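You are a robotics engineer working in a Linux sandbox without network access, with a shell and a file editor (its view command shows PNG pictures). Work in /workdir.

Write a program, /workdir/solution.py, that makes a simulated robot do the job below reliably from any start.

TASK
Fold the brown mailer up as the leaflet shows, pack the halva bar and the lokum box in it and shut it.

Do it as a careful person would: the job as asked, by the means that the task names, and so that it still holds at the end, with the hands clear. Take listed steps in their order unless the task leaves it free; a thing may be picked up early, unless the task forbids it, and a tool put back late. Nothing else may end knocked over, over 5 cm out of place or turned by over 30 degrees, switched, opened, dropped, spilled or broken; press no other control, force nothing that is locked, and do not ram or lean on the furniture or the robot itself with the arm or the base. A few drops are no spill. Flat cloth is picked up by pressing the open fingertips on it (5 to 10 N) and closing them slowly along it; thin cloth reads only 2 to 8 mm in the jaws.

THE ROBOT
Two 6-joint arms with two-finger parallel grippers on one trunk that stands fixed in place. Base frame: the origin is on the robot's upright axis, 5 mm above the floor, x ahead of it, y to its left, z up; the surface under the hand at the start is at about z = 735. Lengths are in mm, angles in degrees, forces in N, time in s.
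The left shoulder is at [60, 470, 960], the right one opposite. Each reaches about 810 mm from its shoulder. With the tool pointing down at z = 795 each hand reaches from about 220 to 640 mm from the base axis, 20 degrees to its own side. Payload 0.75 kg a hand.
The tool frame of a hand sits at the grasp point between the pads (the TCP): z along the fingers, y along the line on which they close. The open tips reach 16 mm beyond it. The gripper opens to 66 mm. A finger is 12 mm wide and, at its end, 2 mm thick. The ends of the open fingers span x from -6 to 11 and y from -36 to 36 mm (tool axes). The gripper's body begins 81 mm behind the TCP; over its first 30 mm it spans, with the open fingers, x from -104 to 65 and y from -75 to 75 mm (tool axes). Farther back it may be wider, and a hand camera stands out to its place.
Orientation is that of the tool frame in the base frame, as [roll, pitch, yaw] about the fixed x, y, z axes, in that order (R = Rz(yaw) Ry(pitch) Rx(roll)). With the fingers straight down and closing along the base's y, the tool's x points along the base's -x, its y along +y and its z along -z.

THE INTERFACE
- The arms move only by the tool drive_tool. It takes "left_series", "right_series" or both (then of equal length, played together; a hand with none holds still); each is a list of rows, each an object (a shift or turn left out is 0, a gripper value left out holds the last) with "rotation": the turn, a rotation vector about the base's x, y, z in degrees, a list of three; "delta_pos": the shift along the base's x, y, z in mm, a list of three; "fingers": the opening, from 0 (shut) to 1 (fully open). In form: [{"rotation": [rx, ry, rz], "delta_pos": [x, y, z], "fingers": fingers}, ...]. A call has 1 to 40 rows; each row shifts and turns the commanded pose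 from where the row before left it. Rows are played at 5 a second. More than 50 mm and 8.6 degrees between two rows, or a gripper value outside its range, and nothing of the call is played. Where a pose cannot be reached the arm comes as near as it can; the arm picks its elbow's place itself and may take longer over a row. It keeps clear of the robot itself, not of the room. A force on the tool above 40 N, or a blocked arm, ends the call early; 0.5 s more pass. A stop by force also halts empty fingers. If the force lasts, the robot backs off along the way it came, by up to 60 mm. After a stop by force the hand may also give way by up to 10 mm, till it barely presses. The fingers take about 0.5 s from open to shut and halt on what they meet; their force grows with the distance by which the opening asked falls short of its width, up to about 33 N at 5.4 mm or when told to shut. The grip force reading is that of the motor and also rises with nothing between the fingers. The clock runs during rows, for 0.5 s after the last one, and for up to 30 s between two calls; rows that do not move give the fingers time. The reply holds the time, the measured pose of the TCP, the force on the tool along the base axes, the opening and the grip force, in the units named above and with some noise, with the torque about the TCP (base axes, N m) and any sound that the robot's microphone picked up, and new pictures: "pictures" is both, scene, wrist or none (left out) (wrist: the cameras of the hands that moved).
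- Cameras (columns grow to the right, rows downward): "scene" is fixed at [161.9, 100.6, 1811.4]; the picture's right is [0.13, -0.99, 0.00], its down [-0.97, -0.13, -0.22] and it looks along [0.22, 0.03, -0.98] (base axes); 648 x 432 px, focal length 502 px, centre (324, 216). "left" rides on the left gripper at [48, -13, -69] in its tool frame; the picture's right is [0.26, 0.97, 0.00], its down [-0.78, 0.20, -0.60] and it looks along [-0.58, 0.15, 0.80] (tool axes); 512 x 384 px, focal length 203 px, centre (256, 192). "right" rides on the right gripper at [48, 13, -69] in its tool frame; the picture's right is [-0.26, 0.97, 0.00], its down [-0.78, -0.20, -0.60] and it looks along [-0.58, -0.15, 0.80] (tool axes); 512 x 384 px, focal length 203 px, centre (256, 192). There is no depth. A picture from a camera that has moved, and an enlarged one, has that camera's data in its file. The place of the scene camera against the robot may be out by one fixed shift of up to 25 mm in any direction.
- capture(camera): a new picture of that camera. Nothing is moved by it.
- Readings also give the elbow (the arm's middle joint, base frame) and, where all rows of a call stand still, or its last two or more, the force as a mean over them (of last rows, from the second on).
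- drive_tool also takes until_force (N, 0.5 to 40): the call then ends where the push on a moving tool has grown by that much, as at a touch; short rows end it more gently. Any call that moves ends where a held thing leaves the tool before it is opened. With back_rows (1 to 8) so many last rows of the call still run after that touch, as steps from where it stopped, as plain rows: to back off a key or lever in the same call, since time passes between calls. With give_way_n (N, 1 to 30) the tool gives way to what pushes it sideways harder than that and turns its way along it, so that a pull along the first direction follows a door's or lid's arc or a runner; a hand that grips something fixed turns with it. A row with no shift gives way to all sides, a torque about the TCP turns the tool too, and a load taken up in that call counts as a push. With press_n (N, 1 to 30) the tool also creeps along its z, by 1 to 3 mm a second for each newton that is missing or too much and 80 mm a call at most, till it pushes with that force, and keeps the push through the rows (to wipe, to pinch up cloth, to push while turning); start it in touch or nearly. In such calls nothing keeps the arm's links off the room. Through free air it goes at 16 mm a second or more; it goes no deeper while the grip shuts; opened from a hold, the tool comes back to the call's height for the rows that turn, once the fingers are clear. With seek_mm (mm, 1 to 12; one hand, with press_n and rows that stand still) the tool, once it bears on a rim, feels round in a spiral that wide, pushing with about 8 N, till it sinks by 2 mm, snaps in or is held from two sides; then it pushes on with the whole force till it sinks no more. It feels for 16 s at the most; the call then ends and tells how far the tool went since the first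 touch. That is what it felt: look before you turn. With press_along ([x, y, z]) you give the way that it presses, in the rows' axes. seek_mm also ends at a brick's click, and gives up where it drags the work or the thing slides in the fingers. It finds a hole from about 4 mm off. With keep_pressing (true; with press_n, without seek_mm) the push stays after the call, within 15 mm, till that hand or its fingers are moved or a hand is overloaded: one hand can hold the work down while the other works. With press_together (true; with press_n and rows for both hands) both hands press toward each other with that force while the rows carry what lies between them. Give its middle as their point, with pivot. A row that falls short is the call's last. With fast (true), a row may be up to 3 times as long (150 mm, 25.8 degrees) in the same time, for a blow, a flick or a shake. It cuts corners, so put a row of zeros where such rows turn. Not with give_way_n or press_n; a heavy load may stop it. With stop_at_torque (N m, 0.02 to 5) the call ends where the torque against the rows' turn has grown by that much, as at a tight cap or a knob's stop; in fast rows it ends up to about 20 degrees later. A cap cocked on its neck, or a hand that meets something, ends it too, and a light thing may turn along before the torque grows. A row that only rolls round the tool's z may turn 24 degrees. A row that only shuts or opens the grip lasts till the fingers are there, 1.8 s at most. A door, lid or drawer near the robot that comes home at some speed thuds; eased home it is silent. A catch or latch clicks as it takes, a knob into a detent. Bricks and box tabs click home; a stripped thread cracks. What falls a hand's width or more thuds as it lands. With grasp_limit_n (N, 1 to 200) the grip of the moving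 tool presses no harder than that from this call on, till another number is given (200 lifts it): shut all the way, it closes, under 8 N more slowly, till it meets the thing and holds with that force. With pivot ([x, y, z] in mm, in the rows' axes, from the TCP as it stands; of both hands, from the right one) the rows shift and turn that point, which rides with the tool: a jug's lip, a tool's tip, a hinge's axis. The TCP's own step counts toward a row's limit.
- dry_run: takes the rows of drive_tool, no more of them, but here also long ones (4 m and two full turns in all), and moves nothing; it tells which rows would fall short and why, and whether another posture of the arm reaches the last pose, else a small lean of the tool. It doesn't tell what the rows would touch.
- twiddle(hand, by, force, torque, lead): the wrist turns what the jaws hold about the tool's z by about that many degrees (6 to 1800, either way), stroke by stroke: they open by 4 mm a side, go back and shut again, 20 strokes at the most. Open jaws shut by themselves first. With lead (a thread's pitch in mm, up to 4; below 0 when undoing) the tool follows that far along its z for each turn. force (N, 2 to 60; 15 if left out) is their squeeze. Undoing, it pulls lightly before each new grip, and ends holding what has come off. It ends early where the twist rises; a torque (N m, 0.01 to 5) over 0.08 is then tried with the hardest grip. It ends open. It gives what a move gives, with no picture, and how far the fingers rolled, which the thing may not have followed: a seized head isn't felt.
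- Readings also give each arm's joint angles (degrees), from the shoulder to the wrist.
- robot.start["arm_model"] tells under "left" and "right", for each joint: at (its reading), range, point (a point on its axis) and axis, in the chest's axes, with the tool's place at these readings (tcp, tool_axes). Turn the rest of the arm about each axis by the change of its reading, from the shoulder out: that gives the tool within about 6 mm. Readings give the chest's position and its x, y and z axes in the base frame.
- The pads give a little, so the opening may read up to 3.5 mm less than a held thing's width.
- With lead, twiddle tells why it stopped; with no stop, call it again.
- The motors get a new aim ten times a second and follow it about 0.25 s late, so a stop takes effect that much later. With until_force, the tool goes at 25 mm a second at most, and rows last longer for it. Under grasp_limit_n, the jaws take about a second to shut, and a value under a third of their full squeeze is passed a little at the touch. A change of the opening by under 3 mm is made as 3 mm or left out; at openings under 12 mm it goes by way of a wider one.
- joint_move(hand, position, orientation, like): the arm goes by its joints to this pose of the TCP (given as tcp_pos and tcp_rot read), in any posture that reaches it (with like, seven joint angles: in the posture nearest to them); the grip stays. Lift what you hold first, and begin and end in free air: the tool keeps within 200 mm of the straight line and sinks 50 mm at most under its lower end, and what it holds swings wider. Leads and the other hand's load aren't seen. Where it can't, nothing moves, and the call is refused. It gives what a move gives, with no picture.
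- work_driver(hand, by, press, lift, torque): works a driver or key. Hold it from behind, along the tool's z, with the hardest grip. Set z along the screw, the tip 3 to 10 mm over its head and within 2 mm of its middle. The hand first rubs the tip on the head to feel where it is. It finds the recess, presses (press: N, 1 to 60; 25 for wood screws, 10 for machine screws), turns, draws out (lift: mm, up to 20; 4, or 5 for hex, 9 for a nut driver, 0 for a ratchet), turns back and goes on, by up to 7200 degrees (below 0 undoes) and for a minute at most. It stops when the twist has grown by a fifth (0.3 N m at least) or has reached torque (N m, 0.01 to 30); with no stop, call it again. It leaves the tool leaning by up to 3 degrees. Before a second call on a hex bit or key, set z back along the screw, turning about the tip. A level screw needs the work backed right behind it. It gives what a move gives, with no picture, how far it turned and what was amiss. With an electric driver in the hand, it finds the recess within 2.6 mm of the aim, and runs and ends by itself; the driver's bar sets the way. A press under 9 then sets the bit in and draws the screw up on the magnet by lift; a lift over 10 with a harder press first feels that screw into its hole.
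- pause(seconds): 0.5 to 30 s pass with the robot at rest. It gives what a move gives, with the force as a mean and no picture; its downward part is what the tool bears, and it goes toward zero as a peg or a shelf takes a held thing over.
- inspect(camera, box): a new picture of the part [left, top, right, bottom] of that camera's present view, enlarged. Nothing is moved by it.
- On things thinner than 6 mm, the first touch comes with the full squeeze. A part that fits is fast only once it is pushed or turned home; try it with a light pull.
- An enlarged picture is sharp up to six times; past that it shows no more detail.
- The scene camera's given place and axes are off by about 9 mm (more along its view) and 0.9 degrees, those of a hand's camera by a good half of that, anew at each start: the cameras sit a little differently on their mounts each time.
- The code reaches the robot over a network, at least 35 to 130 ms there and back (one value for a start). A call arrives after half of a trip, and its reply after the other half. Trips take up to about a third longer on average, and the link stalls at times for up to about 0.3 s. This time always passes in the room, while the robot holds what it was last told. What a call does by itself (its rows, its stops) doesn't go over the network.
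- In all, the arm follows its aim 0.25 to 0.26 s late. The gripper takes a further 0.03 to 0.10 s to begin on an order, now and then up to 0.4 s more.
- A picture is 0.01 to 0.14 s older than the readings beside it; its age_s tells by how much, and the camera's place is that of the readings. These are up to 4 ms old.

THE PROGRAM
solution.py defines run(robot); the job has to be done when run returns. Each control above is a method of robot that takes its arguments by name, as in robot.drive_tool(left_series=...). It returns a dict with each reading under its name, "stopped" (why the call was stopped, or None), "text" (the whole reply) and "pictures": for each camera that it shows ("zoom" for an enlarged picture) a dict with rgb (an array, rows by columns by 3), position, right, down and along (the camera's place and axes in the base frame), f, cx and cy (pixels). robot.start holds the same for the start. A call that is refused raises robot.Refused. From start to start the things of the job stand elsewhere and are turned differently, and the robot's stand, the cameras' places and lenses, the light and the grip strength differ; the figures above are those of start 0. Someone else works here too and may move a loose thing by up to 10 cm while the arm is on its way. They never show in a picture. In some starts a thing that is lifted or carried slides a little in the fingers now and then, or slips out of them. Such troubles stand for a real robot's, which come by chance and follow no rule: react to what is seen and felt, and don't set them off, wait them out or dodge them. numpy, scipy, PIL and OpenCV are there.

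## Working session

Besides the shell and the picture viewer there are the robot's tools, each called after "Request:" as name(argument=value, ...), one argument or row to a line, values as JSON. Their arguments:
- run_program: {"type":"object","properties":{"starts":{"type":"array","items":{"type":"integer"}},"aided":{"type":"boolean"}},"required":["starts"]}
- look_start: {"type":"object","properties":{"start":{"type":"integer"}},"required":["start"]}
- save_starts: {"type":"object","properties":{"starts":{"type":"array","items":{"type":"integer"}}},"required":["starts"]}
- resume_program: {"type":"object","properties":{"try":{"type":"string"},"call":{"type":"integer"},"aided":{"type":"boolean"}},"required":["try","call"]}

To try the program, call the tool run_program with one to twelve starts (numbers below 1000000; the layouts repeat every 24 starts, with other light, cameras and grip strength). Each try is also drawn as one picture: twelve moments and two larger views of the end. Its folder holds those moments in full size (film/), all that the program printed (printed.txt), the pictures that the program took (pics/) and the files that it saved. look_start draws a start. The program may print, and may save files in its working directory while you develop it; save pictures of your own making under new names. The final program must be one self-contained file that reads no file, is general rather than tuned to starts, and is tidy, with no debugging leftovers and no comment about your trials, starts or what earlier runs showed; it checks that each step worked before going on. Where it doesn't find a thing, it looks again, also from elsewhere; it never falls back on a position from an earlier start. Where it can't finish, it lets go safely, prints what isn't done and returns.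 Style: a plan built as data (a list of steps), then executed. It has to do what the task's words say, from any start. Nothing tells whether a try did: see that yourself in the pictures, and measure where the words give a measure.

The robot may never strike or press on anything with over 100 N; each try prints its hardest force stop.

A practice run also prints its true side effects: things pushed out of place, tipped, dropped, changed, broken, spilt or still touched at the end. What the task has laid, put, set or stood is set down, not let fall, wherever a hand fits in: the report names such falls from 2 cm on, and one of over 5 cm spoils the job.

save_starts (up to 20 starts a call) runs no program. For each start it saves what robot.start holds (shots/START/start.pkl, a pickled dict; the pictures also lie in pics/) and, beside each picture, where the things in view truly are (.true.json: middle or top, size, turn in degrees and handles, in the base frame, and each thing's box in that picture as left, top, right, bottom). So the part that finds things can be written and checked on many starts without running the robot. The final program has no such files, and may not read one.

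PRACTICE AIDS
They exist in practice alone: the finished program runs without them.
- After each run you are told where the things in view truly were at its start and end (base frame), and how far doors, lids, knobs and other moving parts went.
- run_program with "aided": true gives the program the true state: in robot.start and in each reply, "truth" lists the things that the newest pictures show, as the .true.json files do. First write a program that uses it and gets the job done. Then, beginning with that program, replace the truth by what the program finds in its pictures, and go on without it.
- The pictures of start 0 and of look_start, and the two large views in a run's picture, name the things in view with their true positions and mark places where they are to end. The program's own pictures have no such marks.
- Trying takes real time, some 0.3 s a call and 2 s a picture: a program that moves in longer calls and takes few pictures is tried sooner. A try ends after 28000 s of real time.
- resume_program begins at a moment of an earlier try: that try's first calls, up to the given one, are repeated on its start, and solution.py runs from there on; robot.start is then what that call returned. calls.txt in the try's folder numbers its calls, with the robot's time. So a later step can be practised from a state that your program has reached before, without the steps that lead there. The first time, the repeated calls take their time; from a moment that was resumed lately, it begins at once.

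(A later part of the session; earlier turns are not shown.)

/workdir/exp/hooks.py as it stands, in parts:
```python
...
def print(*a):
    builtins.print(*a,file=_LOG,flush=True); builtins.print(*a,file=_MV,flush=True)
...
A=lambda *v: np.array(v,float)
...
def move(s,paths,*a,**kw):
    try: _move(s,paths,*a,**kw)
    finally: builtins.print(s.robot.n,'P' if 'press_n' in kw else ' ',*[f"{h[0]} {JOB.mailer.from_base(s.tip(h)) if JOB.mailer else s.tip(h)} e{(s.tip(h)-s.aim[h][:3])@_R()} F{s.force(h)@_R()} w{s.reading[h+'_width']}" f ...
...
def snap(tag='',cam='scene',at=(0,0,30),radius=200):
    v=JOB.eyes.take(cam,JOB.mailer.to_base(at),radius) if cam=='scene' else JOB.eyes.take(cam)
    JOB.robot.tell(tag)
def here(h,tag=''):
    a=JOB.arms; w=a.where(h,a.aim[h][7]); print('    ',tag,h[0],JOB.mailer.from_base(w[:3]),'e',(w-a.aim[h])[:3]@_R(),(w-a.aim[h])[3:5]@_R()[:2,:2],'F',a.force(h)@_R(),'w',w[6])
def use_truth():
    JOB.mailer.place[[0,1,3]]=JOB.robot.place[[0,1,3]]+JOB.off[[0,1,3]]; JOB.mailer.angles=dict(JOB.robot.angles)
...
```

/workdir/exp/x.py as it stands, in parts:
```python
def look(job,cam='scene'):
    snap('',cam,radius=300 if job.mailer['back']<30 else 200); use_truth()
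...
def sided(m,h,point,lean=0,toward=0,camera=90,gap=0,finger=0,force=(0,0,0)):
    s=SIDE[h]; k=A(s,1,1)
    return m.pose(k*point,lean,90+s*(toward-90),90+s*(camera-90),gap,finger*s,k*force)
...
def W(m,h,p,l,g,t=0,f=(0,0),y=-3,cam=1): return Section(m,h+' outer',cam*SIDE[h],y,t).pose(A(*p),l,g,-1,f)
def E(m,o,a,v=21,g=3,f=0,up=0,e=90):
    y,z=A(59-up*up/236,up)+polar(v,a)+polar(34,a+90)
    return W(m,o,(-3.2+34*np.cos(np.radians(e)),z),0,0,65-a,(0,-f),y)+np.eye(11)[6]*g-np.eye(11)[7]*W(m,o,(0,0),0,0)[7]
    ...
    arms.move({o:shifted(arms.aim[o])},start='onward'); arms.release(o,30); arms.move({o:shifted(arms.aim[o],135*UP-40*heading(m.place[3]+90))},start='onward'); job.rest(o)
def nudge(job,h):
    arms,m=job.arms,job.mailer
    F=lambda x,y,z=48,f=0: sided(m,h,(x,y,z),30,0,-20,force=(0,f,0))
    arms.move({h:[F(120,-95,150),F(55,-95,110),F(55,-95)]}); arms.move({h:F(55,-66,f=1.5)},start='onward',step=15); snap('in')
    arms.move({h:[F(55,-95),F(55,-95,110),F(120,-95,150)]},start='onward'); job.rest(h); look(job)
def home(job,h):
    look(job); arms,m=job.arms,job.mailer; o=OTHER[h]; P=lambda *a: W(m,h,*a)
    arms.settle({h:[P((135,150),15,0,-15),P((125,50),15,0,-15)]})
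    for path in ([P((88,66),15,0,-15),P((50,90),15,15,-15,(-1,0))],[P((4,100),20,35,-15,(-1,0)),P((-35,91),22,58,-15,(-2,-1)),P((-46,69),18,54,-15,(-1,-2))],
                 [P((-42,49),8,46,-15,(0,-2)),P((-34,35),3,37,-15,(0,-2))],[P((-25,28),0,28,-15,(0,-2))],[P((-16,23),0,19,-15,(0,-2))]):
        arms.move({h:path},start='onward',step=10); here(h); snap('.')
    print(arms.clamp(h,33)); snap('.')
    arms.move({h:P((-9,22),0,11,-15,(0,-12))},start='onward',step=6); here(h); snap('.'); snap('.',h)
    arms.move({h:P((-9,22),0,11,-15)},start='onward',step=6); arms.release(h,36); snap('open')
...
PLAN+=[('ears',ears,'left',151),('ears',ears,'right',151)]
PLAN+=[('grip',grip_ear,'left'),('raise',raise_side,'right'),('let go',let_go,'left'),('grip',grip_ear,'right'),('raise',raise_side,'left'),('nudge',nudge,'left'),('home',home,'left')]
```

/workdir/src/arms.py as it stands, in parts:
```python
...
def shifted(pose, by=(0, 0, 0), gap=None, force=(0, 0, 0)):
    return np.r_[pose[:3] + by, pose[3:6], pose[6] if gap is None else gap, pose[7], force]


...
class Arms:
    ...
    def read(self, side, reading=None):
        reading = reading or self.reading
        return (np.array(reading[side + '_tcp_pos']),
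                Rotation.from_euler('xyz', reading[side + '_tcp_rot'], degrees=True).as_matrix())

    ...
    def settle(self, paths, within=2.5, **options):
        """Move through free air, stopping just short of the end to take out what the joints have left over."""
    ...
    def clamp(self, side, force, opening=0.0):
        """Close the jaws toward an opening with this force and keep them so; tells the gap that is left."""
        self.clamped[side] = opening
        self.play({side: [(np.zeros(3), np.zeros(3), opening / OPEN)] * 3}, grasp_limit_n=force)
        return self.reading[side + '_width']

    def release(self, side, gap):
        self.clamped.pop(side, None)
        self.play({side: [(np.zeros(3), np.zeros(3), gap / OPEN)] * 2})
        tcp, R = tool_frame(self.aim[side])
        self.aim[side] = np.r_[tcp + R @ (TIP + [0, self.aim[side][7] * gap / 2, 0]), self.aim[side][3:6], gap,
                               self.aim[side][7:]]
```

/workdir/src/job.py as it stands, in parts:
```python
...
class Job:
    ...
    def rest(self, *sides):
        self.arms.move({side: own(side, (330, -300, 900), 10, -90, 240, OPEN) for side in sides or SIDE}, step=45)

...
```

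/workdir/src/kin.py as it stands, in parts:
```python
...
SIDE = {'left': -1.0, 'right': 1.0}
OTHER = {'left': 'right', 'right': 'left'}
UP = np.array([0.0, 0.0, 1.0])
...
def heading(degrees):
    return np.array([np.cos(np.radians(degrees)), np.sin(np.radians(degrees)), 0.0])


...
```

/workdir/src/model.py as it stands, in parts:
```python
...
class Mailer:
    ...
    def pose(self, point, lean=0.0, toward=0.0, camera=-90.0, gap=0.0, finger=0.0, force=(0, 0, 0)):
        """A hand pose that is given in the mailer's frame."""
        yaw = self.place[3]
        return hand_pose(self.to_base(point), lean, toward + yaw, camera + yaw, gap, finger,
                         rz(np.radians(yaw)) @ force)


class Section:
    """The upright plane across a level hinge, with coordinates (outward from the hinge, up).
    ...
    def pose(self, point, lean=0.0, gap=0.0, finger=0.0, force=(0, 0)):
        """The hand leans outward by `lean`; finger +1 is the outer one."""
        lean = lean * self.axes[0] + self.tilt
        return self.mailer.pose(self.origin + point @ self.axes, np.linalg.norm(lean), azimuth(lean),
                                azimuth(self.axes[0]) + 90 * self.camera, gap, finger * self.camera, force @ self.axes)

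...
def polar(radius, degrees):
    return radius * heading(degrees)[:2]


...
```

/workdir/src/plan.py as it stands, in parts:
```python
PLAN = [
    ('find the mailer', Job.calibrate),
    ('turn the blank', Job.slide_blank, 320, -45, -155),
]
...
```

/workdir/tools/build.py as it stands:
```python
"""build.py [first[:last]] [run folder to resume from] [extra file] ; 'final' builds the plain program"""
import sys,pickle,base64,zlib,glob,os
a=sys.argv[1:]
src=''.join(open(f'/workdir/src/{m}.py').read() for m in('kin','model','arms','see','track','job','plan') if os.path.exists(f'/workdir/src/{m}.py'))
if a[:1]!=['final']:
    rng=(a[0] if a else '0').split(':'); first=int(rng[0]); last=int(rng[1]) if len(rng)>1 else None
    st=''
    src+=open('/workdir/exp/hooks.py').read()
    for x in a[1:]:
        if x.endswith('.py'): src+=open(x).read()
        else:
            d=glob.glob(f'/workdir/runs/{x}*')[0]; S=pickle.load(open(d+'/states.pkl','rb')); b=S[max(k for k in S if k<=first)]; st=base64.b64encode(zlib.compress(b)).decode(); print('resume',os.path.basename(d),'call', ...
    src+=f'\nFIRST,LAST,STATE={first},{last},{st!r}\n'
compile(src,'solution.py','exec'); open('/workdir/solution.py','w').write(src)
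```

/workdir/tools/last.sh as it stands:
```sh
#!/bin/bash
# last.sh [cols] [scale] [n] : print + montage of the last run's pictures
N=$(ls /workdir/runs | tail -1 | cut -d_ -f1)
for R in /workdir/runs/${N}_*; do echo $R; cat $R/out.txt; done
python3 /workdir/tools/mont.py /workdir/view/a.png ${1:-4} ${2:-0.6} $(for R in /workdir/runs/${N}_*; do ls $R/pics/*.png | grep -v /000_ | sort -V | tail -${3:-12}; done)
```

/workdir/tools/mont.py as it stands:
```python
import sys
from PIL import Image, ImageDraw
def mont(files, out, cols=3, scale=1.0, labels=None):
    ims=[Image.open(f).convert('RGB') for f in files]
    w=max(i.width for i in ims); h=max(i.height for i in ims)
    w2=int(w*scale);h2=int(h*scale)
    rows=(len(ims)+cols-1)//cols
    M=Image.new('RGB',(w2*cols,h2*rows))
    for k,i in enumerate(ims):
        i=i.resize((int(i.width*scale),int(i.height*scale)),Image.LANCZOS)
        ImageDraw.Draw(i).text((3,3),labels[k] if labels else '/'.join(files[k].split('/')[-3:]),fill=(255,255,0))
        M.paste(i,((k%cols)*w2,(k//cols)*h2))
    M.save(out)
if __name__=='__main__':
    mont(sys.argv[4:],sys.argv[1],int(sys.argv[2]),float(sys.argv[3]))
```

```bash
cd /workdir && bash tools/last.sh 4 0.6 16
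```

```text
/workdir/runs/062_start22
== 6 over (call 132, 277.5 s)
133   TRUE  [ 350.  -33.  744. -171.] tilt1 front=85 back=51 flap=-3
135   TRUE under [ 349.  -33.  744. -171.] tilt1 front=85 back=55
      r [37.2 20.7 51.7] e [ 2.2 -1.3 -2.3] [-0.4  0.1] F [5.2 6.8 4.6] w 0.0
137   TRUE 128 [ 347.  -32.  744. -171.] tilt1 front=55 back=126 lid=2
140   TRUE free [ 350.  -31.  745. -172.] tilt1 front=89 back=70
== 7 carry (call 141, 302.9 s)
146   TRUE  [358.   1. 743. -90.]  front=89? back=70?
== 8 ears (call 146, 317.7 s)
147   TRUE  [358.   1. 743. -90.]  front=89? back=70?
     hold r [37.6 -5.6  2.5] e [-0.4 -0.6 -0.5] [0.2 0.1] F [ 3.6 -1.9 22.1] w 65.0
155   TRUE 151 [358.   0. 743. -90.]  front=84 back=68 LbEa=142
157   TRUE rest [358.   0. 743. -90.]  front=84 back=67 LbEa=84
162   TRUE 151 [358.   0. 743. -90.]  front=82 back=67 LfEa=149
164   TRUE rest [358.   0. 743. -90.]  front=81 back=67 LfEa=89
== 9 ears (call 166, 379.1 s)
167   TRUE  [358.   0. 743. -90.]  front=81? back=67? LfEa=89 LbEa=84
     hold l [-38.3  -4.3   3.1] e [-0.3  0.7  0.1] [-0.1 -0.2] F [ 4.5  5.  22.1] w 66.0
175   TRUE 151 [358.   0. 743. -90.]  front=81 back=68 RbEa=143
177   TRUE rest [358.   0. 743. -90.]  front=81 back=66 RbEa=85
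182   TRUE 151 [358.   0. 743. -90.]  front=81 back=66 RfEa=148
184   TRUE rest [358.   0. 743. -90.]  front=81 back=66 RfEa=88
== 10 grip (call 186, 440.5 s)
187   TRUE  [357.   0. 743. -90.]  front=81? back=66? LfEa=89 LbEa=84 RfEa=88 RbEa=85
      l [-96.6  37.8  32.3] e [ 1.7  1.5 -0.6] [-0.2  0.2] F [-5.5 -5.5  0.6] w 2.0
== 11 raise (call 190, 449.3 s)
      l [-97.   20.2  64.8] e [-2.  -0.3 -6.6] [0.6 0.8] F [ 9.   7.5 -4.4] w 2.0
192   TRUE lifted [369.  -6. 764. -79.] tilt14 front=81 back=67 LbEa=79
196   TRUE under [370.  -6. 764. -78.] tilt13 front=81? back=67
      l [-94.9  27.5  21.6] e [0.1 3.2 1.8] [-0.4  0.6] F [ 3.7  3.6 21.2] w 2.0
198   TRUE seated [377. -10. 743. -79.]  front=81? back=87
      r [ 89.6  -3.6 102.4] e [-2.6 -3.6 -0.6] [0.5 0.5] F [ 2.9 -5.7  0. ] w 0.0
200   TRUE . [377. -10. 743. -79.]  front=81? back=87
202   TRUE . [377. -10. 743. -79.]  front=81 back=87
== 12 let go (call 202, 467.6 s)
== 13 grip (call 206, 479.2 s)
207   TRUE  [376. -10. 743. -79.]  front=81? back=87? LfEa=89 LbEa=80 RfEa=88 RbEa=85
      r [97.  28.4 23.9] e [-1.   2.3  1.1] [ 0.2 -0.1] F [ 3.3 -4.6  3.3] w 2.0
== 14 raise (call 210, 490.0 s)
      r [94.8 12.2 57. ] e [-0.2 -0.8 -2.2] [-0.   0.4] F [-5.9  7.4 -5.1] w 2.0
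212   TRUE lifted [381.  -2. 764. -87.] tilt19 front=81 back=66 RbEa=82
   ! 215 ['stopped in row 2 (left hand): the force on the tool passed its limit at 42 N (the readings are from after the stop); the commanded pose is now the measured one']
FAILED Trouble('stopped in row 2 (left hand): the force on the tool passed its limit at 42 N (the readings are from after the stop); the commanded pose is now the measured one')
216   TRUE fail [380.  -2. 764. -87.] tilt19 front=81 back=66
end 216 499.2
```

View /workdir/view/a.png

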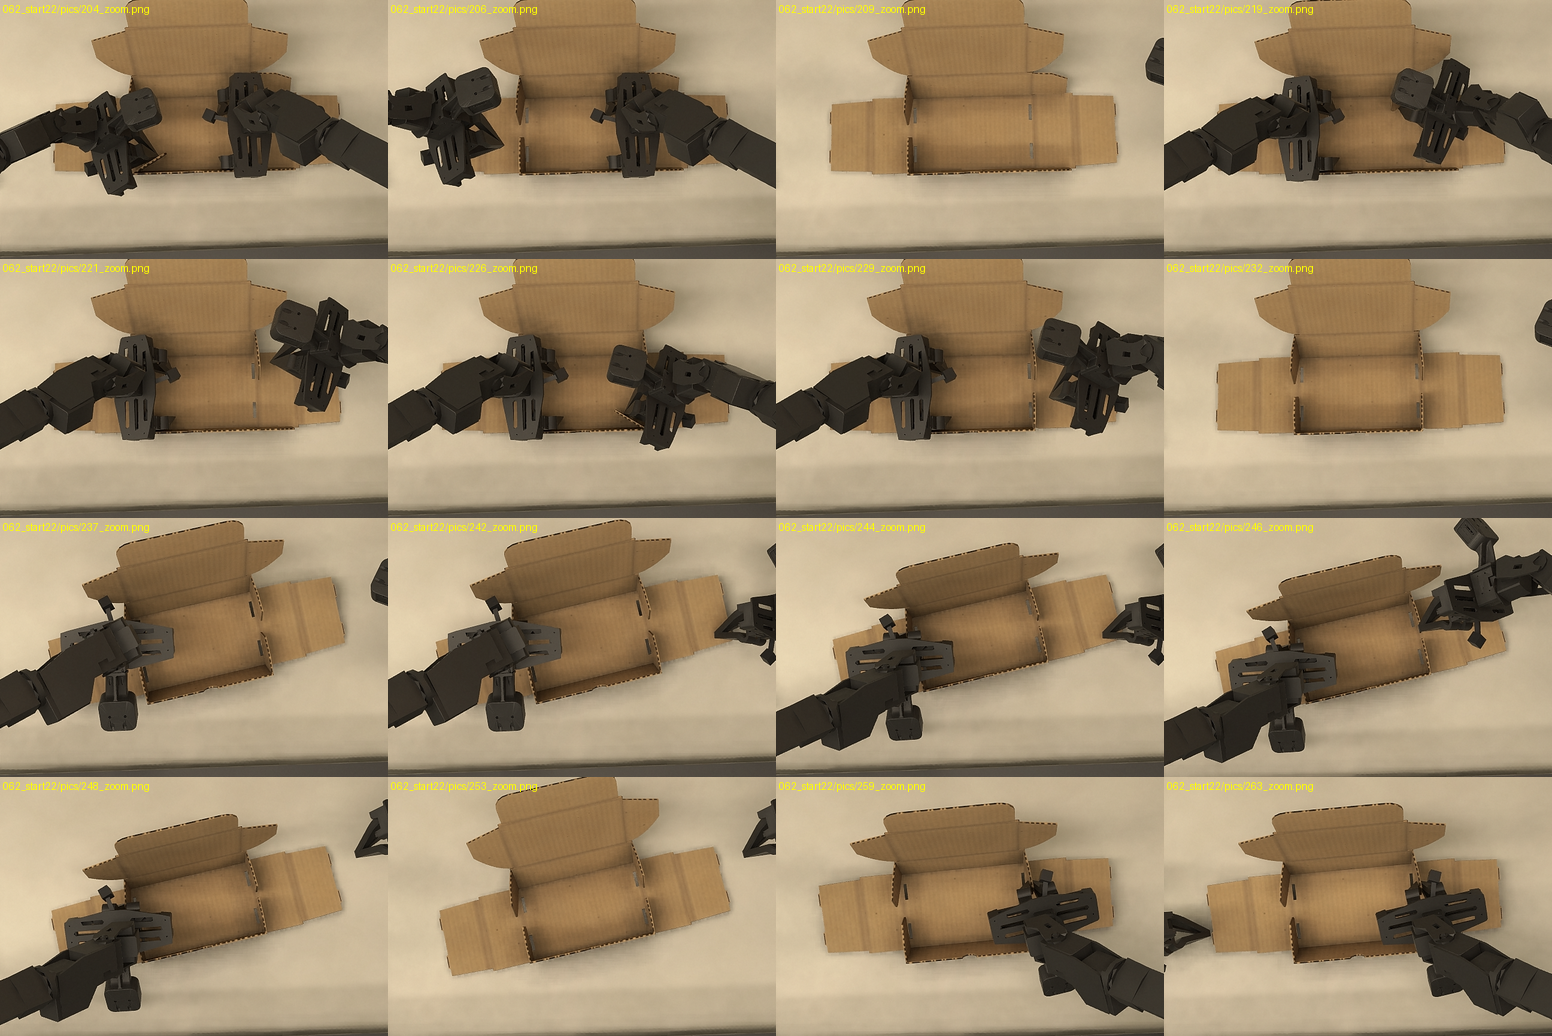

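```bash
cd /workdir && python3 - <<'E'
s=open('exp/x.py').read()
i=s.index('def E('); j=s.index('def nudge(')
s=s[:i]+'''def E(m,o,a,v=21,g=3,f=0):
    e=m[o+' back ear']; y,z=A(59,0)+polar(v,min(a,92))+polar(34,min(a,92)+90)
    return sided(m,o,(95+34*np.cos(np.radians(e)),y,z),a-65,-e,180-e,g,0,(0,0,-f))
def grip_ear(job,o):
    look(job); arms,m=job.arms,job.mailer; a=m['back']; p=E(m,o,a,21,30)
    arms.settle({o:[shifted(p,130*UP-40*heading(m.place[3]+90)),shifted(p,50*UP-15*heading(m.place[3]+90)),p]}); arms.aim[o][6]=arms.clamp(o,33); here(o)
    arms.move({o:[E(m,o,(a+96)/2,f=5),E(m,o,96,f=14)]},start='onward',step=12); here(o); snap('seated')
def G(m,o,a,r,g,f=(0,0),up=0):
    s=SIDE[o]; return Section(m,'front',-s,35*s,20*s).pose(polar(r,a)+A(-up*up/236,up),90-a,g,0,f)
def raise_side(job,h):
    look(job); arms,m=job.arms,job.mailer; o=OTHER[h]; a=m['front']
    out=-45*np.cos(np.radians(a))*heading(m.place[3]+90)
    arms.settle({o:[shifted(G(m,o,90,150,44),out),shifted(G(m,o,90,50,44),out),G(m,o,90,28,40)]}); arms.aim[o][6]=arms.clamp(o,33)
    m.place[[0,1,3]]=355,35*SIDE[h],-90
    P=lambda p,l,f=(0,0),y=-28: W(m,h,p,l,0,0,f,y,-1)
    arms.move({o:G(m,o,88,28,3,up=52)},start='onward',step=15); here(o); snap('lifted')
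    arms.settle({h:[P((160,130),42),P((146,9),42)]})
    arms.move({h:[P((114,9),42),P((105,30),45)]},start='onward',step=15); snap('under')
    arms.move({o:[G(m,o,89,28,3),G(m,o,90,28,3,(0,-12))]},start='onward'); here(o); snap('down'); use_truth()
    arms.move({h:[P((85,60),48,y=-15),P((50,89),48,(-1,0),-10),P((-6,103),48,(-2,0),-10)]},start='onward',step=15); here(h); snap('.')
    arms.move({h:[P((60,100),48,y=-10),P((110,100),48,y=-10),P((130,160),40,y=-10)],o:G(m,o,90,28,3)},start='onward'); snap('.')
    arms.release(o,36); arms.move({o:G(m,o,90,155,36)},start='onward'); job.rest()
def let_go(job,o):
    arms,m=job.arms,job.mailer
    arms.move({o:shifted(arms.aim[o])},start='onward'); arms.release(o,30); arms.move({o:shifted(arms.aim[o],135*UP-40*heading(m.place[3]+90))},start='onward'); job.rest(o)
'''+s[j:]
i=s.index("PLAN+=[('grip',grip_ear")
s=s[:i]+"PLAN+=[('raise',raise_side,'right'),('raise',raise_side,'left'),('grip',grip_ear,'right'),('nudge',nudge,'left'),('home',home,'left')]\n"
open('exp/x.py','w').write(s)
E
python3 tools/build.py 10 062 exp/x.py
```

```text
resume 062_start22 call 186
```

Request:
resume_program(
  try="062_start22",
  call=186,
  aided=true,
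)

```text
start 22: the program ran to its end; ended at 553 s after 59 calls; force stops 1, the hardest at 40 N; side effects: sweet box right front ear is still touched; sweet box right back ear is still touched; sweet box left inner is still touched; picture: runs/063_start22/film.png
truly, at the start (base frame, mm): brown mailer middle [330.0, -123.0, 743.0], turned -112.0 degrees; halva bar middle [325.0, 365.0, 750.0], turned 23.0 degrees; brown mailer inside top [333.0, -125.0, 744.0], turned -112.0 degrees; lokum box middle [337.0, -503.0, 751.0], turned -94.0 degrees; brown mailer left outer wall middle [378.0, -4.0, 743.0], turned to -0.0 degrees (shut 90.0, open 0.0); brown mailer left wall top middle [391.0, 28.0, 743.0], turned to 0.0 degrees (shut 90.0, open 0.0); brown mailer left front ear middle [294.0, 22.0, 743.0], turned to -0.0 degrees (shut 90.0, open 0.0); brown mailer left inner wall middle [404.0, 59.0, 743.0], turned to 0.0 degrees (shut 90.0, open 0.0); brown mailer right lid wing middle [453.0, -292.0, 743.0], turned to 0.0 degrees (shut 90.0, open 0.0); brown mailer right back ear middle [365.0, -269.0, 743.0], turned to 0.0 degrees (shut 90.0, open 0.0); brown mailer left back ear middle [457.0, -44.0, 743.0], turned to 0.0 degrees (shut 90.0, open 0.0); brown mailer right outer wall middle [281.0, -242.0, 743.0], turned to -0.0 degrees (shut 90.0, open 0.0); brown mailer right wall top middle [268.0, -274.0, 743.0], turned to 0.0 degrees (shut 90.0, open 0.0); brown mailer lid middle [494.0, -190.0, 743.0], turned to -0.0 degrees (shut 90.0, open 0.0); brown mailer front wall middle [247.0, -89.0, 743.0], turned to 0.0 degrees (shut 90.0, open 0.0); brown mailer back wall middle [413.0, -157.0, 743.0], turned to -0.0 degrees (shut 90.0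, open 0.0)
truly, at the end (base frame, mm): brown mailer middle [381.0, -80.0, 745.0], turned -90.0 degrees; halva bar middle [325.0, 365.0, 750.0], turned 23.0 degrees; brown mailer inside top [385.0, -80.0, 747.0], turned -90.0 degrees; lokum box middle [337.0, -503.0, 751.0], turned -94.0 degrees; brown mailer right back ear middle [413.0, -175.0, 771.0], turned to 91.0 degrees (shut 90.0, open 0.0); brown mailer right outer wall middle [381.0, -205.0, 758.0], turned to 31.3 degrees (shut 90.0, open 0.0); brown mailer left inner wall middle [381.0, 54.0, 838.0], turned to 8.1 degrees (shut 90.0, open 0.0); brown mailer right front ear middle [346.0, -175.0, 774.0], turned to 89.7 degrees (shut 90.0, open 0.0); brown mailer left wall top middle [381.0, 47.0, 805.0], turned to 8.3 degrees (shut 90.0, open 0.0); brown mailer right wall top middle [381.0, -234.0, 775.0], turned to 3.5 degrees (shut 90.0, open 0.0); brown mailer right inner wall middle [381.0, -261.0, 794.0], turned to 1.3 degrees (shut 90.0, open 0.0); brown mailer left outer wall middle [381.0, 32.0, 775.0], turned to 61.6 degrees (shut 90.0, open 0.0); brown mailer left lid wing middle [435.0, 27.0, 867.0], turned to -0.3 degrees (shut 90.0, open 0.0); brown mailer right lid wing middle [435.0, -192.0, 862.0], turned to 0.4 degrees (shut 90.0, open 0.0); brown mailer back wall middle [439.0, -81.0, 776.0], turned to 92.2 degrees (shut 90.0, open 0.0); brown mailer left front ear middle [346.0, 15.0, 779.0], turned to 88.6 degrees (shut 90.0, open 0.0)
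truly, parts that move: brown mailer left outer wall turns from 90 (shut) to 0 (open) degrees: -0 at the start, -0 to 90.1 on the way, 61.6 at the end; brown mailer left wall top turns from 90 (shut) to 0 (open) degrees: 0 at the start, 0 to 9.2 on the way, 8.3 at the end; brown mailer left front ear turns from 90 (shut) to 0 (open) degrees: -0 at the start, -1 to 149.2 on the way, 88.6 at the end; brown mailer left inner wall turns from 90 (shut) to 0 (open) degrees: 0 at the start, 0 to 9.1 on the way, 8.1 at the end; brown mailer right lid wing turns from 90 (shut) to 0 (open) degrees: 0 at the start, 0 to 0.4 on the way, 0.4 at the end; brown mailer right back ear turns from 90 (shut) to 0 (open) degrees: 0 at the start, 0 to 143.3 on the way, 91 at the end; brown mailer left back ear turns from 90 (shut) to 0 (open) degrees: 0 at the start, 0 to 142.3 on the way, 88.7 at the end; brown mailer right outer wall turns from 90 (shut) to 0 (open) degrees: -0 at the start, -0 to 88.5 on the way, 31.3 at the end
```

```bash
cd /workdir && bash tools/last.sh 4 0.6 12
```

```text
/workdir/runs/063_start22
== 10 raise (call 187, 440.5 s)
188   TRUE  [357.   0. 743. -90.]  front=81? back=66? flap=-3? LfEa=89 LbEa=84 RfEa=88 RbEa=85
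      l [-35.8 -50.5  76.4] e [-0.8 -1.9 -3.6] [0.3 0.1] F [ 8.2  5.  -3.3] w 2.0
193   TRUE lifted [364.  38. 767. -90.] tilt24 front=64 back=65
197   TRUE under [364.  43. 766. -91.] tilt22 front=67 back=65 ROu=5 RTo=6 RIn=6
      l [-38.8 -56.5  27.5] e [-3.8  2.5 -0.5] [ 0.2 -0.1] F [-5.8 -3.4 14.7] w 2.0
199   TRUE down [362.  42. 743. -89.]  front=90 back=65 ROu=15 RTo=8
      r [ 90.8 -13.1 102.3] e [-1.4 -3.1 -0.7] [-0.1  0.5] F [ 7.  -5.1  2.6] w 0.0
201   TRUE . [364.  43. 743. -87.]  front=90 back=65 RbEa=89 ROu=88
203   TRUE . [363.  44. 743. -89.]  front=90 back=64 RbEa=85 ROu=42 RTo=4 RIn=1
== 11 raise (call 206, 479.9 s)
207   TRUE  [363.  44. 743. -89.]  front=90? back=64? LfEa=89 LbEa=84 RfEa=88 RbEa=85 ROu=42 RTo=4
      r [ 35.4 -48.3  76.6] e [ 0.4  0.2 -3.4] [-0.4  0.5] F [-7.5  4.3 -3.6] w 2.0
212   TRUE lifted [365. -36. 767. -90.] tilt24 front=65 back=64
216   TRUE under [366. -41. 766. -89.] tilt22 front=67 back=64 LOu=5 LTo=6 LIn=6
      r [ 37.3 -54.2  27.7] e [ 2.3  4.8 -0.3] [-0.3 -0.2] F [ 2.9 -1.4 14.8] w 2.0
218   TRUE down [364. -38. 743. -91.]  front=90 back=64 LOu=15 LTo=9 LIn=8
      l [-91.2 -13.2 102.4] e [ 1.  -3.2 -0.6] [-0.   0.5] F [-7.7 -6.7  2.3] w 0.0
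220   TRUE . [364. -38. 743. -91.]  front=90 back=64 LbEa=90 LOu=90 LTo=7 LIn=6
222   TRUE . [365. -39. 743. -91.]  front=90 back=64 LbEa=84 LOu=43 LTo=1 LIn=1
== 12 grip (call 225, 518.6 s)
226   TRUE  [365. -39. 743. -91.]  front=90? back=64? LfEa=89 LbEa=84 LOu=43 RfEa=88 RbEa=85 ROu=42 RTo=4
      r [98.8 37.7 32.2] e [ 0.9 -0.1 -1.7] [-0.3  0.3] F [ 3.6 -4.3  2.1] w 2.0
      r [100.4  23.7  17.8] e [ 2.4 -0.6 -2. ] [-0.5  0.9] F [-1.9  3.6 14.6] w 2.0
232   TRUE seated [364. -42. 743. -92.]  front=85 back=92 LbEa=88 ROu=22
== 13 nudge (call 232, 530.3 s)
235   TRUE in [363. -42. 743. -91.]  front=92 back=92
238   TRUE  [363. -42. 743. -91.]  front=85 back=92 LfEa=89 LbEa=88 LOu=42? RfEa=87 RbEa=86 ROu=22 RTo=4
== 14 home (call 238, 540.7 s)
239   TRUE  [363. -42. 743. -91.]  front=85 back=92 LfEa=89 LbEa=88 LOu=42? RfEa=87 RbEa=86 ROu=22 RTo=4
      l [-152.4   -4.    87.4] e [-4.2 -1.  -2.6] [ 0.4 -0. ] F [-10.9  -5.7   2.3] w 14.0
243   TRUE . [362. -42. 744. -91.] tilt1 front=85? back=92? LOu=66 LTo=4 LIn=4 RbEa=87
   ! 244 ['stopped in row 10 (left hand): the force on the tool passed its limit at 40 N (the readings are from after the stop); the commanded pose is now the measured one']
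FAILED Trouble('stopped in row 10 (left hand): the force on the tool passed its limit at 40 N (the readings are from after the stop); the commanded pose is now the measured one')
245   TRUE fail [381. -80. 746. -90.] tilt2 front=85? back=92 LOu=61 LTo=9 LIn=9 RfEa=90 RbEa=91 ROu=31
end 245 553.1
```

View /workdir/view/a.png

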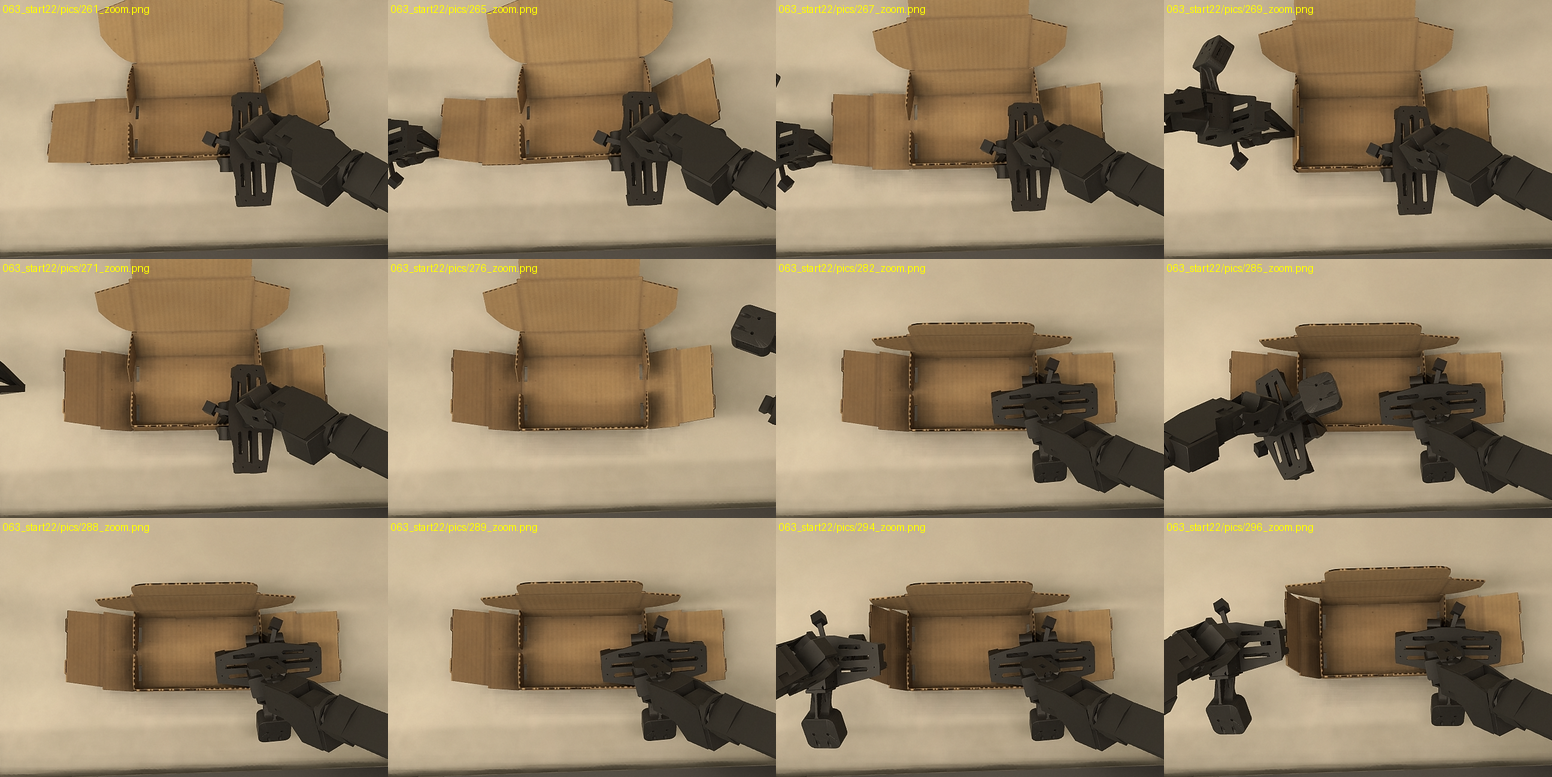

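```bash
cd /workdir
python3 - <<'E'
s=open('exp/x.py').read()
s=s.replace("arms.move({o:[E(m,o,(a+96)/2,f=5),E(m,o,96,f=14)]},start='onward',step=12); here(o); snap('seated')","arms.move({o:[E(m,o,(a+82)/2,f=5),E(m,o,82,f=12)]},start='onward',step=12); here(o); job.seat=E(m,o,93,f=14)")
s=s.replace("[P((4,100),20,35,-15,(-1,0)),P((-35,91),22,58,-15,(-2,-1)),P((-46,69),18,54,-15,(-1,-2))],","[P((4,100),20,35,-15,(-1,0)),P((-30,93),22,58,-15,(-2,-1))],None,[P((-46,69),18,54,-15,(-1,-2))],")
s=s.replace("arms.move({h:path},start='onward',step=10); here(h)","arms.move({h:path} if path else {o:job.seat},start='onward',step=10); here(h)")
s=s.replace("('nudge',nudge,'left'),","")
open('exp/x.py','w').write(s)
E
python3 tools/build.py 12 063 exp/x.py
```

```text
resume 063_start22 call 225
```

Request:
resume_program(
  try="063_start22",
  call=225,
  aided=true,
)

```text
start 22: the program ran to its end; ended at 555 s after 32 calls; force stops 0; side effects: sweet box right back ear is still touched; sweet box left inner is still touched; picture: runs/064_start22/film.png
truly, at the start (base frame, mm): brown mailer middle [330.0, -123.0, 743.0], turned -112.0 degrees; halva bar middle [325.0, 365.0, 750.0], turned 23.0 degrees; brown mailer inside top [333.0, -125.0, 744.0], turned -112.0 degrees; lokum box middle [337.0, -503.0, 751.0], turned -94.0 degrees; brown mailer left outer wall middle [378.0, -4.0, 743.0], turned to -0.0 degrees (shut 90.0, open 0.0); brown mailer left wall top middle [391.0, 28.0, 743.0], turned to 0.0 degrees (shut 90.0, open 0.0); brown mailer left front ear middle [294.0, 22.0, 743.0], turned to -0.0 degrees (shut 90.0, open 0.0); brown mailer left inner wall middle [404.0, 59.0, 743.0], turned to 0.0 degrees (shut 90.0, open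 0.0); brown mailer right lid wing middle [453.0, -292.0, 743.0], turned to 0.0 degrees (shut 90.0, open 0.0); brown mailer right back ear middle [365.0, -269.0, 743.0], turned to 0.0 degrees (shut 90.0, open 0.0); brown mailer left back ear middle [457.0, -44.0, 743.0], turned to 0.0 degrees (shut 90.0, open 0.0); brown mailer right outer wall middle [281.0, -242.0, 743.0], turned to -0.0 degrees (shut 90.0, open 0.0); brown mailer right wall top middle [268.0, -274.0, 743.0], turned to 0.0 degrees (shut 90.0, open 0.0); brown mailer lid middle [494.0, -190.0, 743.0], turned to -0.0 degrees (shut 90.0, open 0.0); brown mailer front wall middle [247.0, -89.0, 743.0], turned to 0.0 degrees (shut 90.0, open 0.0); brown mailer back wall middle [413.0, -157.0, 743.0], turned to -0.0 degrees (shut 90.0, open 0.0)
truly, at the end (base frame, mm): brown mailer middle [360.0, -46.0, 743.0], turned -89.0 degrees; halva bar middle [325.0, 365.0, 750.0], turned 23.0 degrees; brown mailer inside top [364.0, -46.0, 744.0], turned -89.0 degrees; lokum box middle [337.0, -503.0, 751.0], turned -94.0 degrees; brown mailer left outer wall middle [358.0, 52.0, 773.0], turned to 89.4 degrees (shut 90.0, open 0.0); brown mailer left inner wall middle [358.0, 37.0, 778.0], turned to 96.8 degrees (shut 90.0, open 0.0); brown mailer right back ear middle [394.0, -141.0, 771.0], turned to 89.1 degrees (shut 90.0, open 0.0); brown mailer left wall top middle [358.0, 49.0, 805.0], turned to 65.9 degrees (shut 90.0, open 0.0); brown mailer right outer wall middle [363.0, -168.0, 763.0], turned to 41.2 degrees (shut 90.0, open 0.0); brown mailer right front ear middle [327.0, -143.0, 774.0], turned to 87.8 degrees (shut 90.0, open 0.0); brown mailer right wall top middle [363.0, -193.0, 785.0],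 turned to 3.5 degrees (shut 90.0, open 0.0); brown mailer right inner wall middle [364.0, -216.0, 809.0], turned to 1.3 degrees (shut 90.0, open 0.0); brown mailer right lid wing middle [418.0, -155.0, 862.0], turned to 0.4 degrees (shut 90.0, open 0.0); brown mailer left lid wing middle [414.0, 64.0, 862.0], turned to -1.2 degrees (shut 90.0, open 0.0); brown mailer back wall middle [418.0, -45.0, 773.0], turned to 91.4 degrees (shut 90.0, open 0.0); brown mailer front wall middle [299.0, -48.0, 773.0], turned to 85.1 degrees (shut 90.0, open 0.0)
truly, parts that move: brown mailer left outer wall turns from 90 (shut) to 0 (open) degrees: -0 at the start, -0 to 90.8 on the way, 89.4 at the end; brown mailer left wall top turns from 90 (shut) to 0 (open) degrees: 0 at the start, 0 to 73.6 on the way, 65.9 at the end; brown mailer left front ear turns from 90 (shut) to 0 (open) degrees: -0 at the start, -0 to 95.7 on the way, 89.5 at the end; brown mailer left inner wall turns from 90 (shut) to 0 (open) degrees: 0 at the start, 0 to 111.7 on the way, 96.8 at the end; brown mailer right lid wing turns from 90 (shut) to 0 (open) degrees: 0 at the start, 0 to 0.4 on the way, 0.4 at the end; brown mailer right back ear turns from 90 (shut) to 0 (open) degrees: 0 at the start, 0 to 89.2 on the way, 89.1 at the end; brown mailer left back ear turns from 90 (shut) to 0 (open) degrees: 0 at the start, 0 to 93.6 on the way, 89.5 at the end; brown mailer right outer wall turns from 90 (shut) to 0 (open) degrees: -0 at the start, -0 to 88.5 on the way, 41.2 at the end
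```

```bash
cd /workdir && bash tools/last.sh 4 0.6 8
```

```text
/workdir/runs/064_start22
== 12 grip (call 226, 518.6 s)
227   TRUE  [365. -39. 743. -91.]  front=90? back=64? flap=-3? LfEa=89 LbEa=84 LOu=43 RfEa=88 RbEa=85 ROu=42 RTo=4
      r [99.5 37.9 32.7] e [ 1.5  0.  -1.2] [-0.3  0.1] F [ 3.6 -3.6  3.7] w 2.0
      r [99.6 29.  23.8] e [ 1.7  0.7 -1.7] [-0.1  0.3] F [-5.4  6.8  7. ] w 2.0
== 13 home (call 232, 530.0 s)
233   TRUE  [363. -42. 743. -90.]  front=85 back=82 LfEa=89 LbEa=84 LOu=43? RfEa=88 RbEa=86 ROu=41 RTo=4
      l [-146.7   -3.8   89.2] e [ 1.5 -0.8 -0.8] [-0.1 -0.2] F [-7.8 -4.6  0.8] w 14.8
237   TRUE . [363. -43. 743. -90.]  front=85? back=82? LOu=70 LTo=3 LIn=2
      l [-67.3  -4.7  91.7] e [ 0.9 -1.7 -1.3] [0.2 0.2] F [-8.3 -3.3  3.8] w 57.5
239   TRUE . [361. -44. 743. -89.]  front=85? back=82? LfEa=96 LbEa=94 LOu=91 LTo=36 LIn=12 RbEa=88
      l [-65.3  -4.5  92.9] e [ 2.9 -1.5 -0.1] [-0.2 -0.1] F [-7.6 -2.9  3. ] w 57.5
241   TRUE . [360. -45. 743. -89.]  front=85? back=82? LfEa=90 LbEa=90 LWi=-4
      l [-52.8  -3.1  69.6] e [-0.6 -0.1  0.6] [ 0.1 -0.1] F [-10.7  -5.6   5.8] w 54.3
243   TRUE . [360. -45. 743. -89.]  front=85? back=82? LWi=-3 LTo=59 LIn=27
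      l [-61.3  -2.7  37.7] e [2.9 0.3 2.7] [-0.6 -0.2] F [-8.2 -3.   3.6] w 36.8
245   TRUE . [360. -45. 743. -89.]  front=85? back=82? LTo=74 LIn=63
      l [-69.8  -2.5  30.8] e [3.4 0.5 2.8] [-0.3 -0.1] F [-8.2 -3.7  4.6] w 27.8
247   TRUE . [360. -45. 743. -89.]  front=85? back=82? LIn=79
      l [-78.1  -4.2  22.5] e [ 4.1 -1.2 -0.5] [-0.4 -0. ] F [4.5 1.8 2.1] w 19.0
249   TRUE . [360. -45. 743. -89.]  front=85? back=91 LIn=95
8.2
251   TRUE . [360. -46. 743. -89.]  front=85? back=91 LTo=69 LIn=111
      l [-86.8  -3.9  21.8] e [ 2.4 -0.9 -0.2] [-0.4  0.1] F [9.8 5.  8.9] w 8.2
253   TRUE . [360. -46. 743. -89.]  front=85? back=91
254   TRUE . [360. -46. 743. -89.]  front=85? back=91
257   TRUE open [360. -46. 743. -89.]  front=85? back=91? LTo=66 LIn=97
end 257 555.2
```

View /workdir/view/a.png

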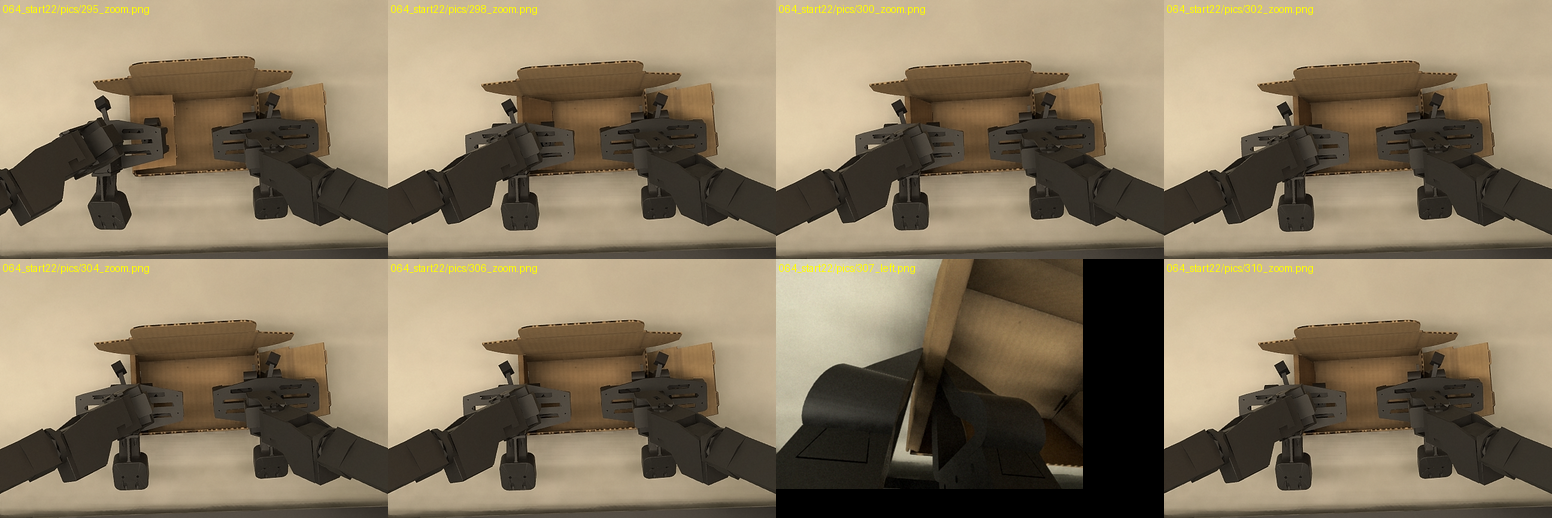

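```bash
cd /workdir && cat >> exp/x.py <<'E'
def test(job,h):
    arms,m=job.arms,job.mailer; o=OTHER[h]; use_truth(); P=lambda *a: W(m,h,*a)
    def drag(f):
        arms.release(h,20); arms.move({h:[P((-14,36),0,20,-15)]},start='onward',step=6)
        print(arms.clamp(h,f)); arms.aim[h]=P((-8,36),0,9,-15)
        arms.move({h:[P((-8,36),0,9,-15,(0,-1.4*f)),P((-8,24),0,9,-15,(0,-1.4*f))]},start='onward',step=4); here(h); snap('drag',h)
        arms.move({h:[P((-8,26),0,9,-15,(0,-5))]},start='onward',step=4)
    drag(12); drag(18)
    let_go(job,o); look(job)
    F=lambda x,y,z=48,f=0: sided(m,o,(x,y,z),30,0,-20,force=(0,f,0))
    arms.move({o:[F(120,-95,150),F(55,-95,110),F(55,-95)]}); arms.move({o:[F(55,-68),F(55,-64,f=6)]},start='onward',step=15); here(o); snap('in',o)
    drag(12); drag(18); arms.release(h,36); snap('open',h)
    arms.move({o:[F(55,-95),F(55,-95,110),F(120,-95,150)],h:shifted(arms.aim[h],100*UP)},start='onward'); job.rest(); look(job)
PLAN+=[('test',test,'left')]
E
python3 tools/build.py 14 064 exp/x.py
```

```text
resume 064_start22 call 257
```

Request:
resume_program(
  try="064_start22",
  call=257,
  aided=true,
)

```text
start 22: the program ran to its end; ended at 621 s after 38 calls; force stops 0; side effects: none; picture: runs/065_start22/film.png
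truly, at the start (base frame, mm): brown mailer middle [330.0, -123.0, 743.0], turned -112.0 degrees; halva bar middle [325.0, 365.0, 750.0], turned 23.0 degrees; brown mailer inside top [333.0, -125.0, 744.0], turned -112.0 degrees; lokum box middle [337.0, -503.0, 751.0], turned -94.0 degrees; brown mailer left outer wall middle [378.0, -4.0, 743.0], turned to -0.0 degrees (shut 90.0, open 0.0); brown mailer left wall top middle [391.0, 28.0, 743.0], turned to 0.0 degrees (shut 90.0, open 0.0); brown mailer left front ear middle [294.0, 22.0, 743.0], turned to -0.0 degrees (shut 90.0, open 0.0); brown mailer left inner wall middle [404.0, 59.0, 743.0], turned to 0.0 degrees (shut 90.0, open 0.0); brown mailer right lid wing middle [453.0, -292.0, 743.0], turned to 0.0 degrees (shut 90.0, open 0.0); brown mailer right back ear middle [365.0, -269.0, 743.0], turned to 0.0 degrees (shut 90.0, open 0.0); brown mailer left back ear middle [457.0, -44.0, 743.0], turned to 0.0 degrees (shut 90.0, open 0.0); brown mailer right outer wall middle [281.0, -242.0, 743.0], turned to -0.0 degrees (shut 90.0, open 0.0); brown mailer right wall top middle [268.0, -274.0, 743.0], turned to 0.0 degrees (shut 90.0, open 0.0); brown mailer lid middle [494.0, -190.0, 743.0], turned to -0.0 degrees (shut 90.0, open 0.0); brown mailer front wall middle [247.0, -89.0, 743.0], turned to 0.0 degrees (shut 90.0, open 0.0); brown mailer back wall middle [413.0, -157.0, 743.0], turned to -0.0 degrees (shut 90.0, open 0.0)
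truly, at the end (base frame, mm): brown mailer middle [362.0, -15.0, 743.0], turned -88.0 degrees; halva bar middle [325.0, 365.0, 750.0], turned 23.0 degrees; brown mailer inside top [366.0, -15.0, 744.0], turned -88.0 degrees; lokum box middle [337.0, -503.0, 751.0], turned -94.0 degrees; brown mailer right inner wall middle [368.0, -187.0, 807.0], turned to 1.1 degrees (shut 90.0, open 0.0); brown mailer right wall top middle [367.0, -163.0, 784.0], turned to 3.3 degrees (shut 90.0, open 0.0); brown mailer left wall top middle [357.0, 121.0, 794.0], turned to 39.4 degrees (shut 90.0, open 0.0); brown mailer right outer wall middle [366.0, -137.0, 762.0], turned to 39.5 degrees (shut 90.0, open 0.0); brown mailer right lid wing middle [464.0, -121.0, 856.0], turned to 0.4 degrees (shut 90.0, open 0.0); brown mailer right front ear middle [330.0, -112.0, 774.0], turned to 87.4 degrees (shut 90.0, open 0.0); brown mailer left inner wall middle [358.0, 93.0, 807.0], turned to 69.8 degrees (shut 90.0, open 0.0); brown mailer right back ear middle [409.0, -111.0, 779.0], turned to 84.6 degrees (shut 90.0, open 0.0); brown mailer left lid wing middle [456.0, 98.0, 855.0], turned to -1.0 degrees (shut 90.0, open 0.0); brown mailer left outer wall middle [358.0, 102.0, 767.0], turned to 51.2 degrees (shut 90.0, open 0.0); brown mailer left front ear middle [323.0, 79.0, 774.0], turned to 88.8 degrees (shut 90.0, open 0.0); brown mailer left back ear middle [402.0, 85.0, 779.0], turned to 82.8 degrees (shut 90.0, open 0.0)
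truly, parts that move: brown mailer left outer wall turns from 90 (shut) to 0 (open) degrees: -0 at the start, -0 to 90.8 on the way, 51.2 at the end; brown mailer left wall top turns from 90 (shut) to 0 (open) degrees: 0 at the start, 0 to 73.6 on the way, 39.4 at the end; brown mailer left front ear turns from 90 (shut) to 0 (open) degrees: -0 at the start, -0 to 95.7 on the way, 88.8 at the end; brown mailer left inner wall turns from 90 (shut) to 0 (open) degrees: 0 at the start, 0 to 117.6 on the way, 69.8 at the end; brown mailer right lid wing turns from 90 (shut) to 0 (open) degrees: 0 at the start, 0 to 0.4 on the way, 0.4 at the end; brown mailer right back ear turns from 90 (shut) to 0 (open) degrees: 0 at the start, 0 to 89.2 on the way, 84.6 at the end; brown mailer left back ear turns from 90 (shut) to 0 (open) degrees: 0 at the start, 0 to 93.6 on the way, 82.8 at the end; brown mailer right outer wall turns from 90 (shut) to 0 (open) degrees: -0 at the start, -0 to 41.5 on the way, 39.5 at the end
```

```bash
cd /workdir && bash tools/last.sh 4 0.6 8
```

```text
/workdir/runs/065_start22
== 14 test (call 258, 555.4 s)
8.3
      l [-90.3  -3.8  32.4] e [-0.1 -0.8  8.4] [0.3 0.2] F [-7.6 -4.2 29.8] w 8.5
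263   TRUE drag [360. -47. 743. -89.]  front=85? back=91 flap=-3? LfEa=90 LbEa=90? LOu=90 LTo=67 LIn=113 RfEa=88 RbEa=89 ROu=41 RTo=4
8.5
      l [-90.2  -3.8  22.8] e [-0.  -0.8 -1.2] [0.3 0.5] F [-5.  -2.4 26. ] w 8.7
269   TRUE drag [360. -47. 743. -89.]  front=85? back=91
275   TRUE  [360. -47. 743. -89.]  front=85 back=91 LfEa=90 LbEa=90? LOu=90 LTo=68 LIn=112 RfEa=88 RbEa=89? ROu=41? RTo=4
      r [ 56.5 -54.9  49.5] e [1.5 9.1 1.5] [ 0.2 -1. ] F [ 2.7 -5.1  1.7] w 0.0
278   TRUE in [367. -46. 743. -85.]  front=91 back=91 RbEa=87
9.6
      l [-91.7  -6.7  23.2] e [-1.5 -3.7 -0.8] [0.7 1. ] F [-3.  -2.3 21.5] w 9.4
283   TRUE drag [368. -44. 743. -83.]  front=91 back=82 LTo=63 LIn=117 RbEa=85
9.6
      l [-94.   -6.4  19.3] e [-3.8 -3.4 -4.7] [1.1 1.2] F [-3.7 -1.5 26.5] w 9.8
289   TRUE drag [368. -42. 743. -82.]  front=91 back=82
292   TRUE open [368. -36. 743. -82.]  front=90 back=82 LTo=57 LIn=100
295   TRUE  [362. -15. 743. -88.]  front=90? back=82? LfEa=89 LbEa=83 LOu=51 LTo=39 LIn=70 RfEa=87 RbEa=85 ROu=40 RTo=3
end 295 621.1
```

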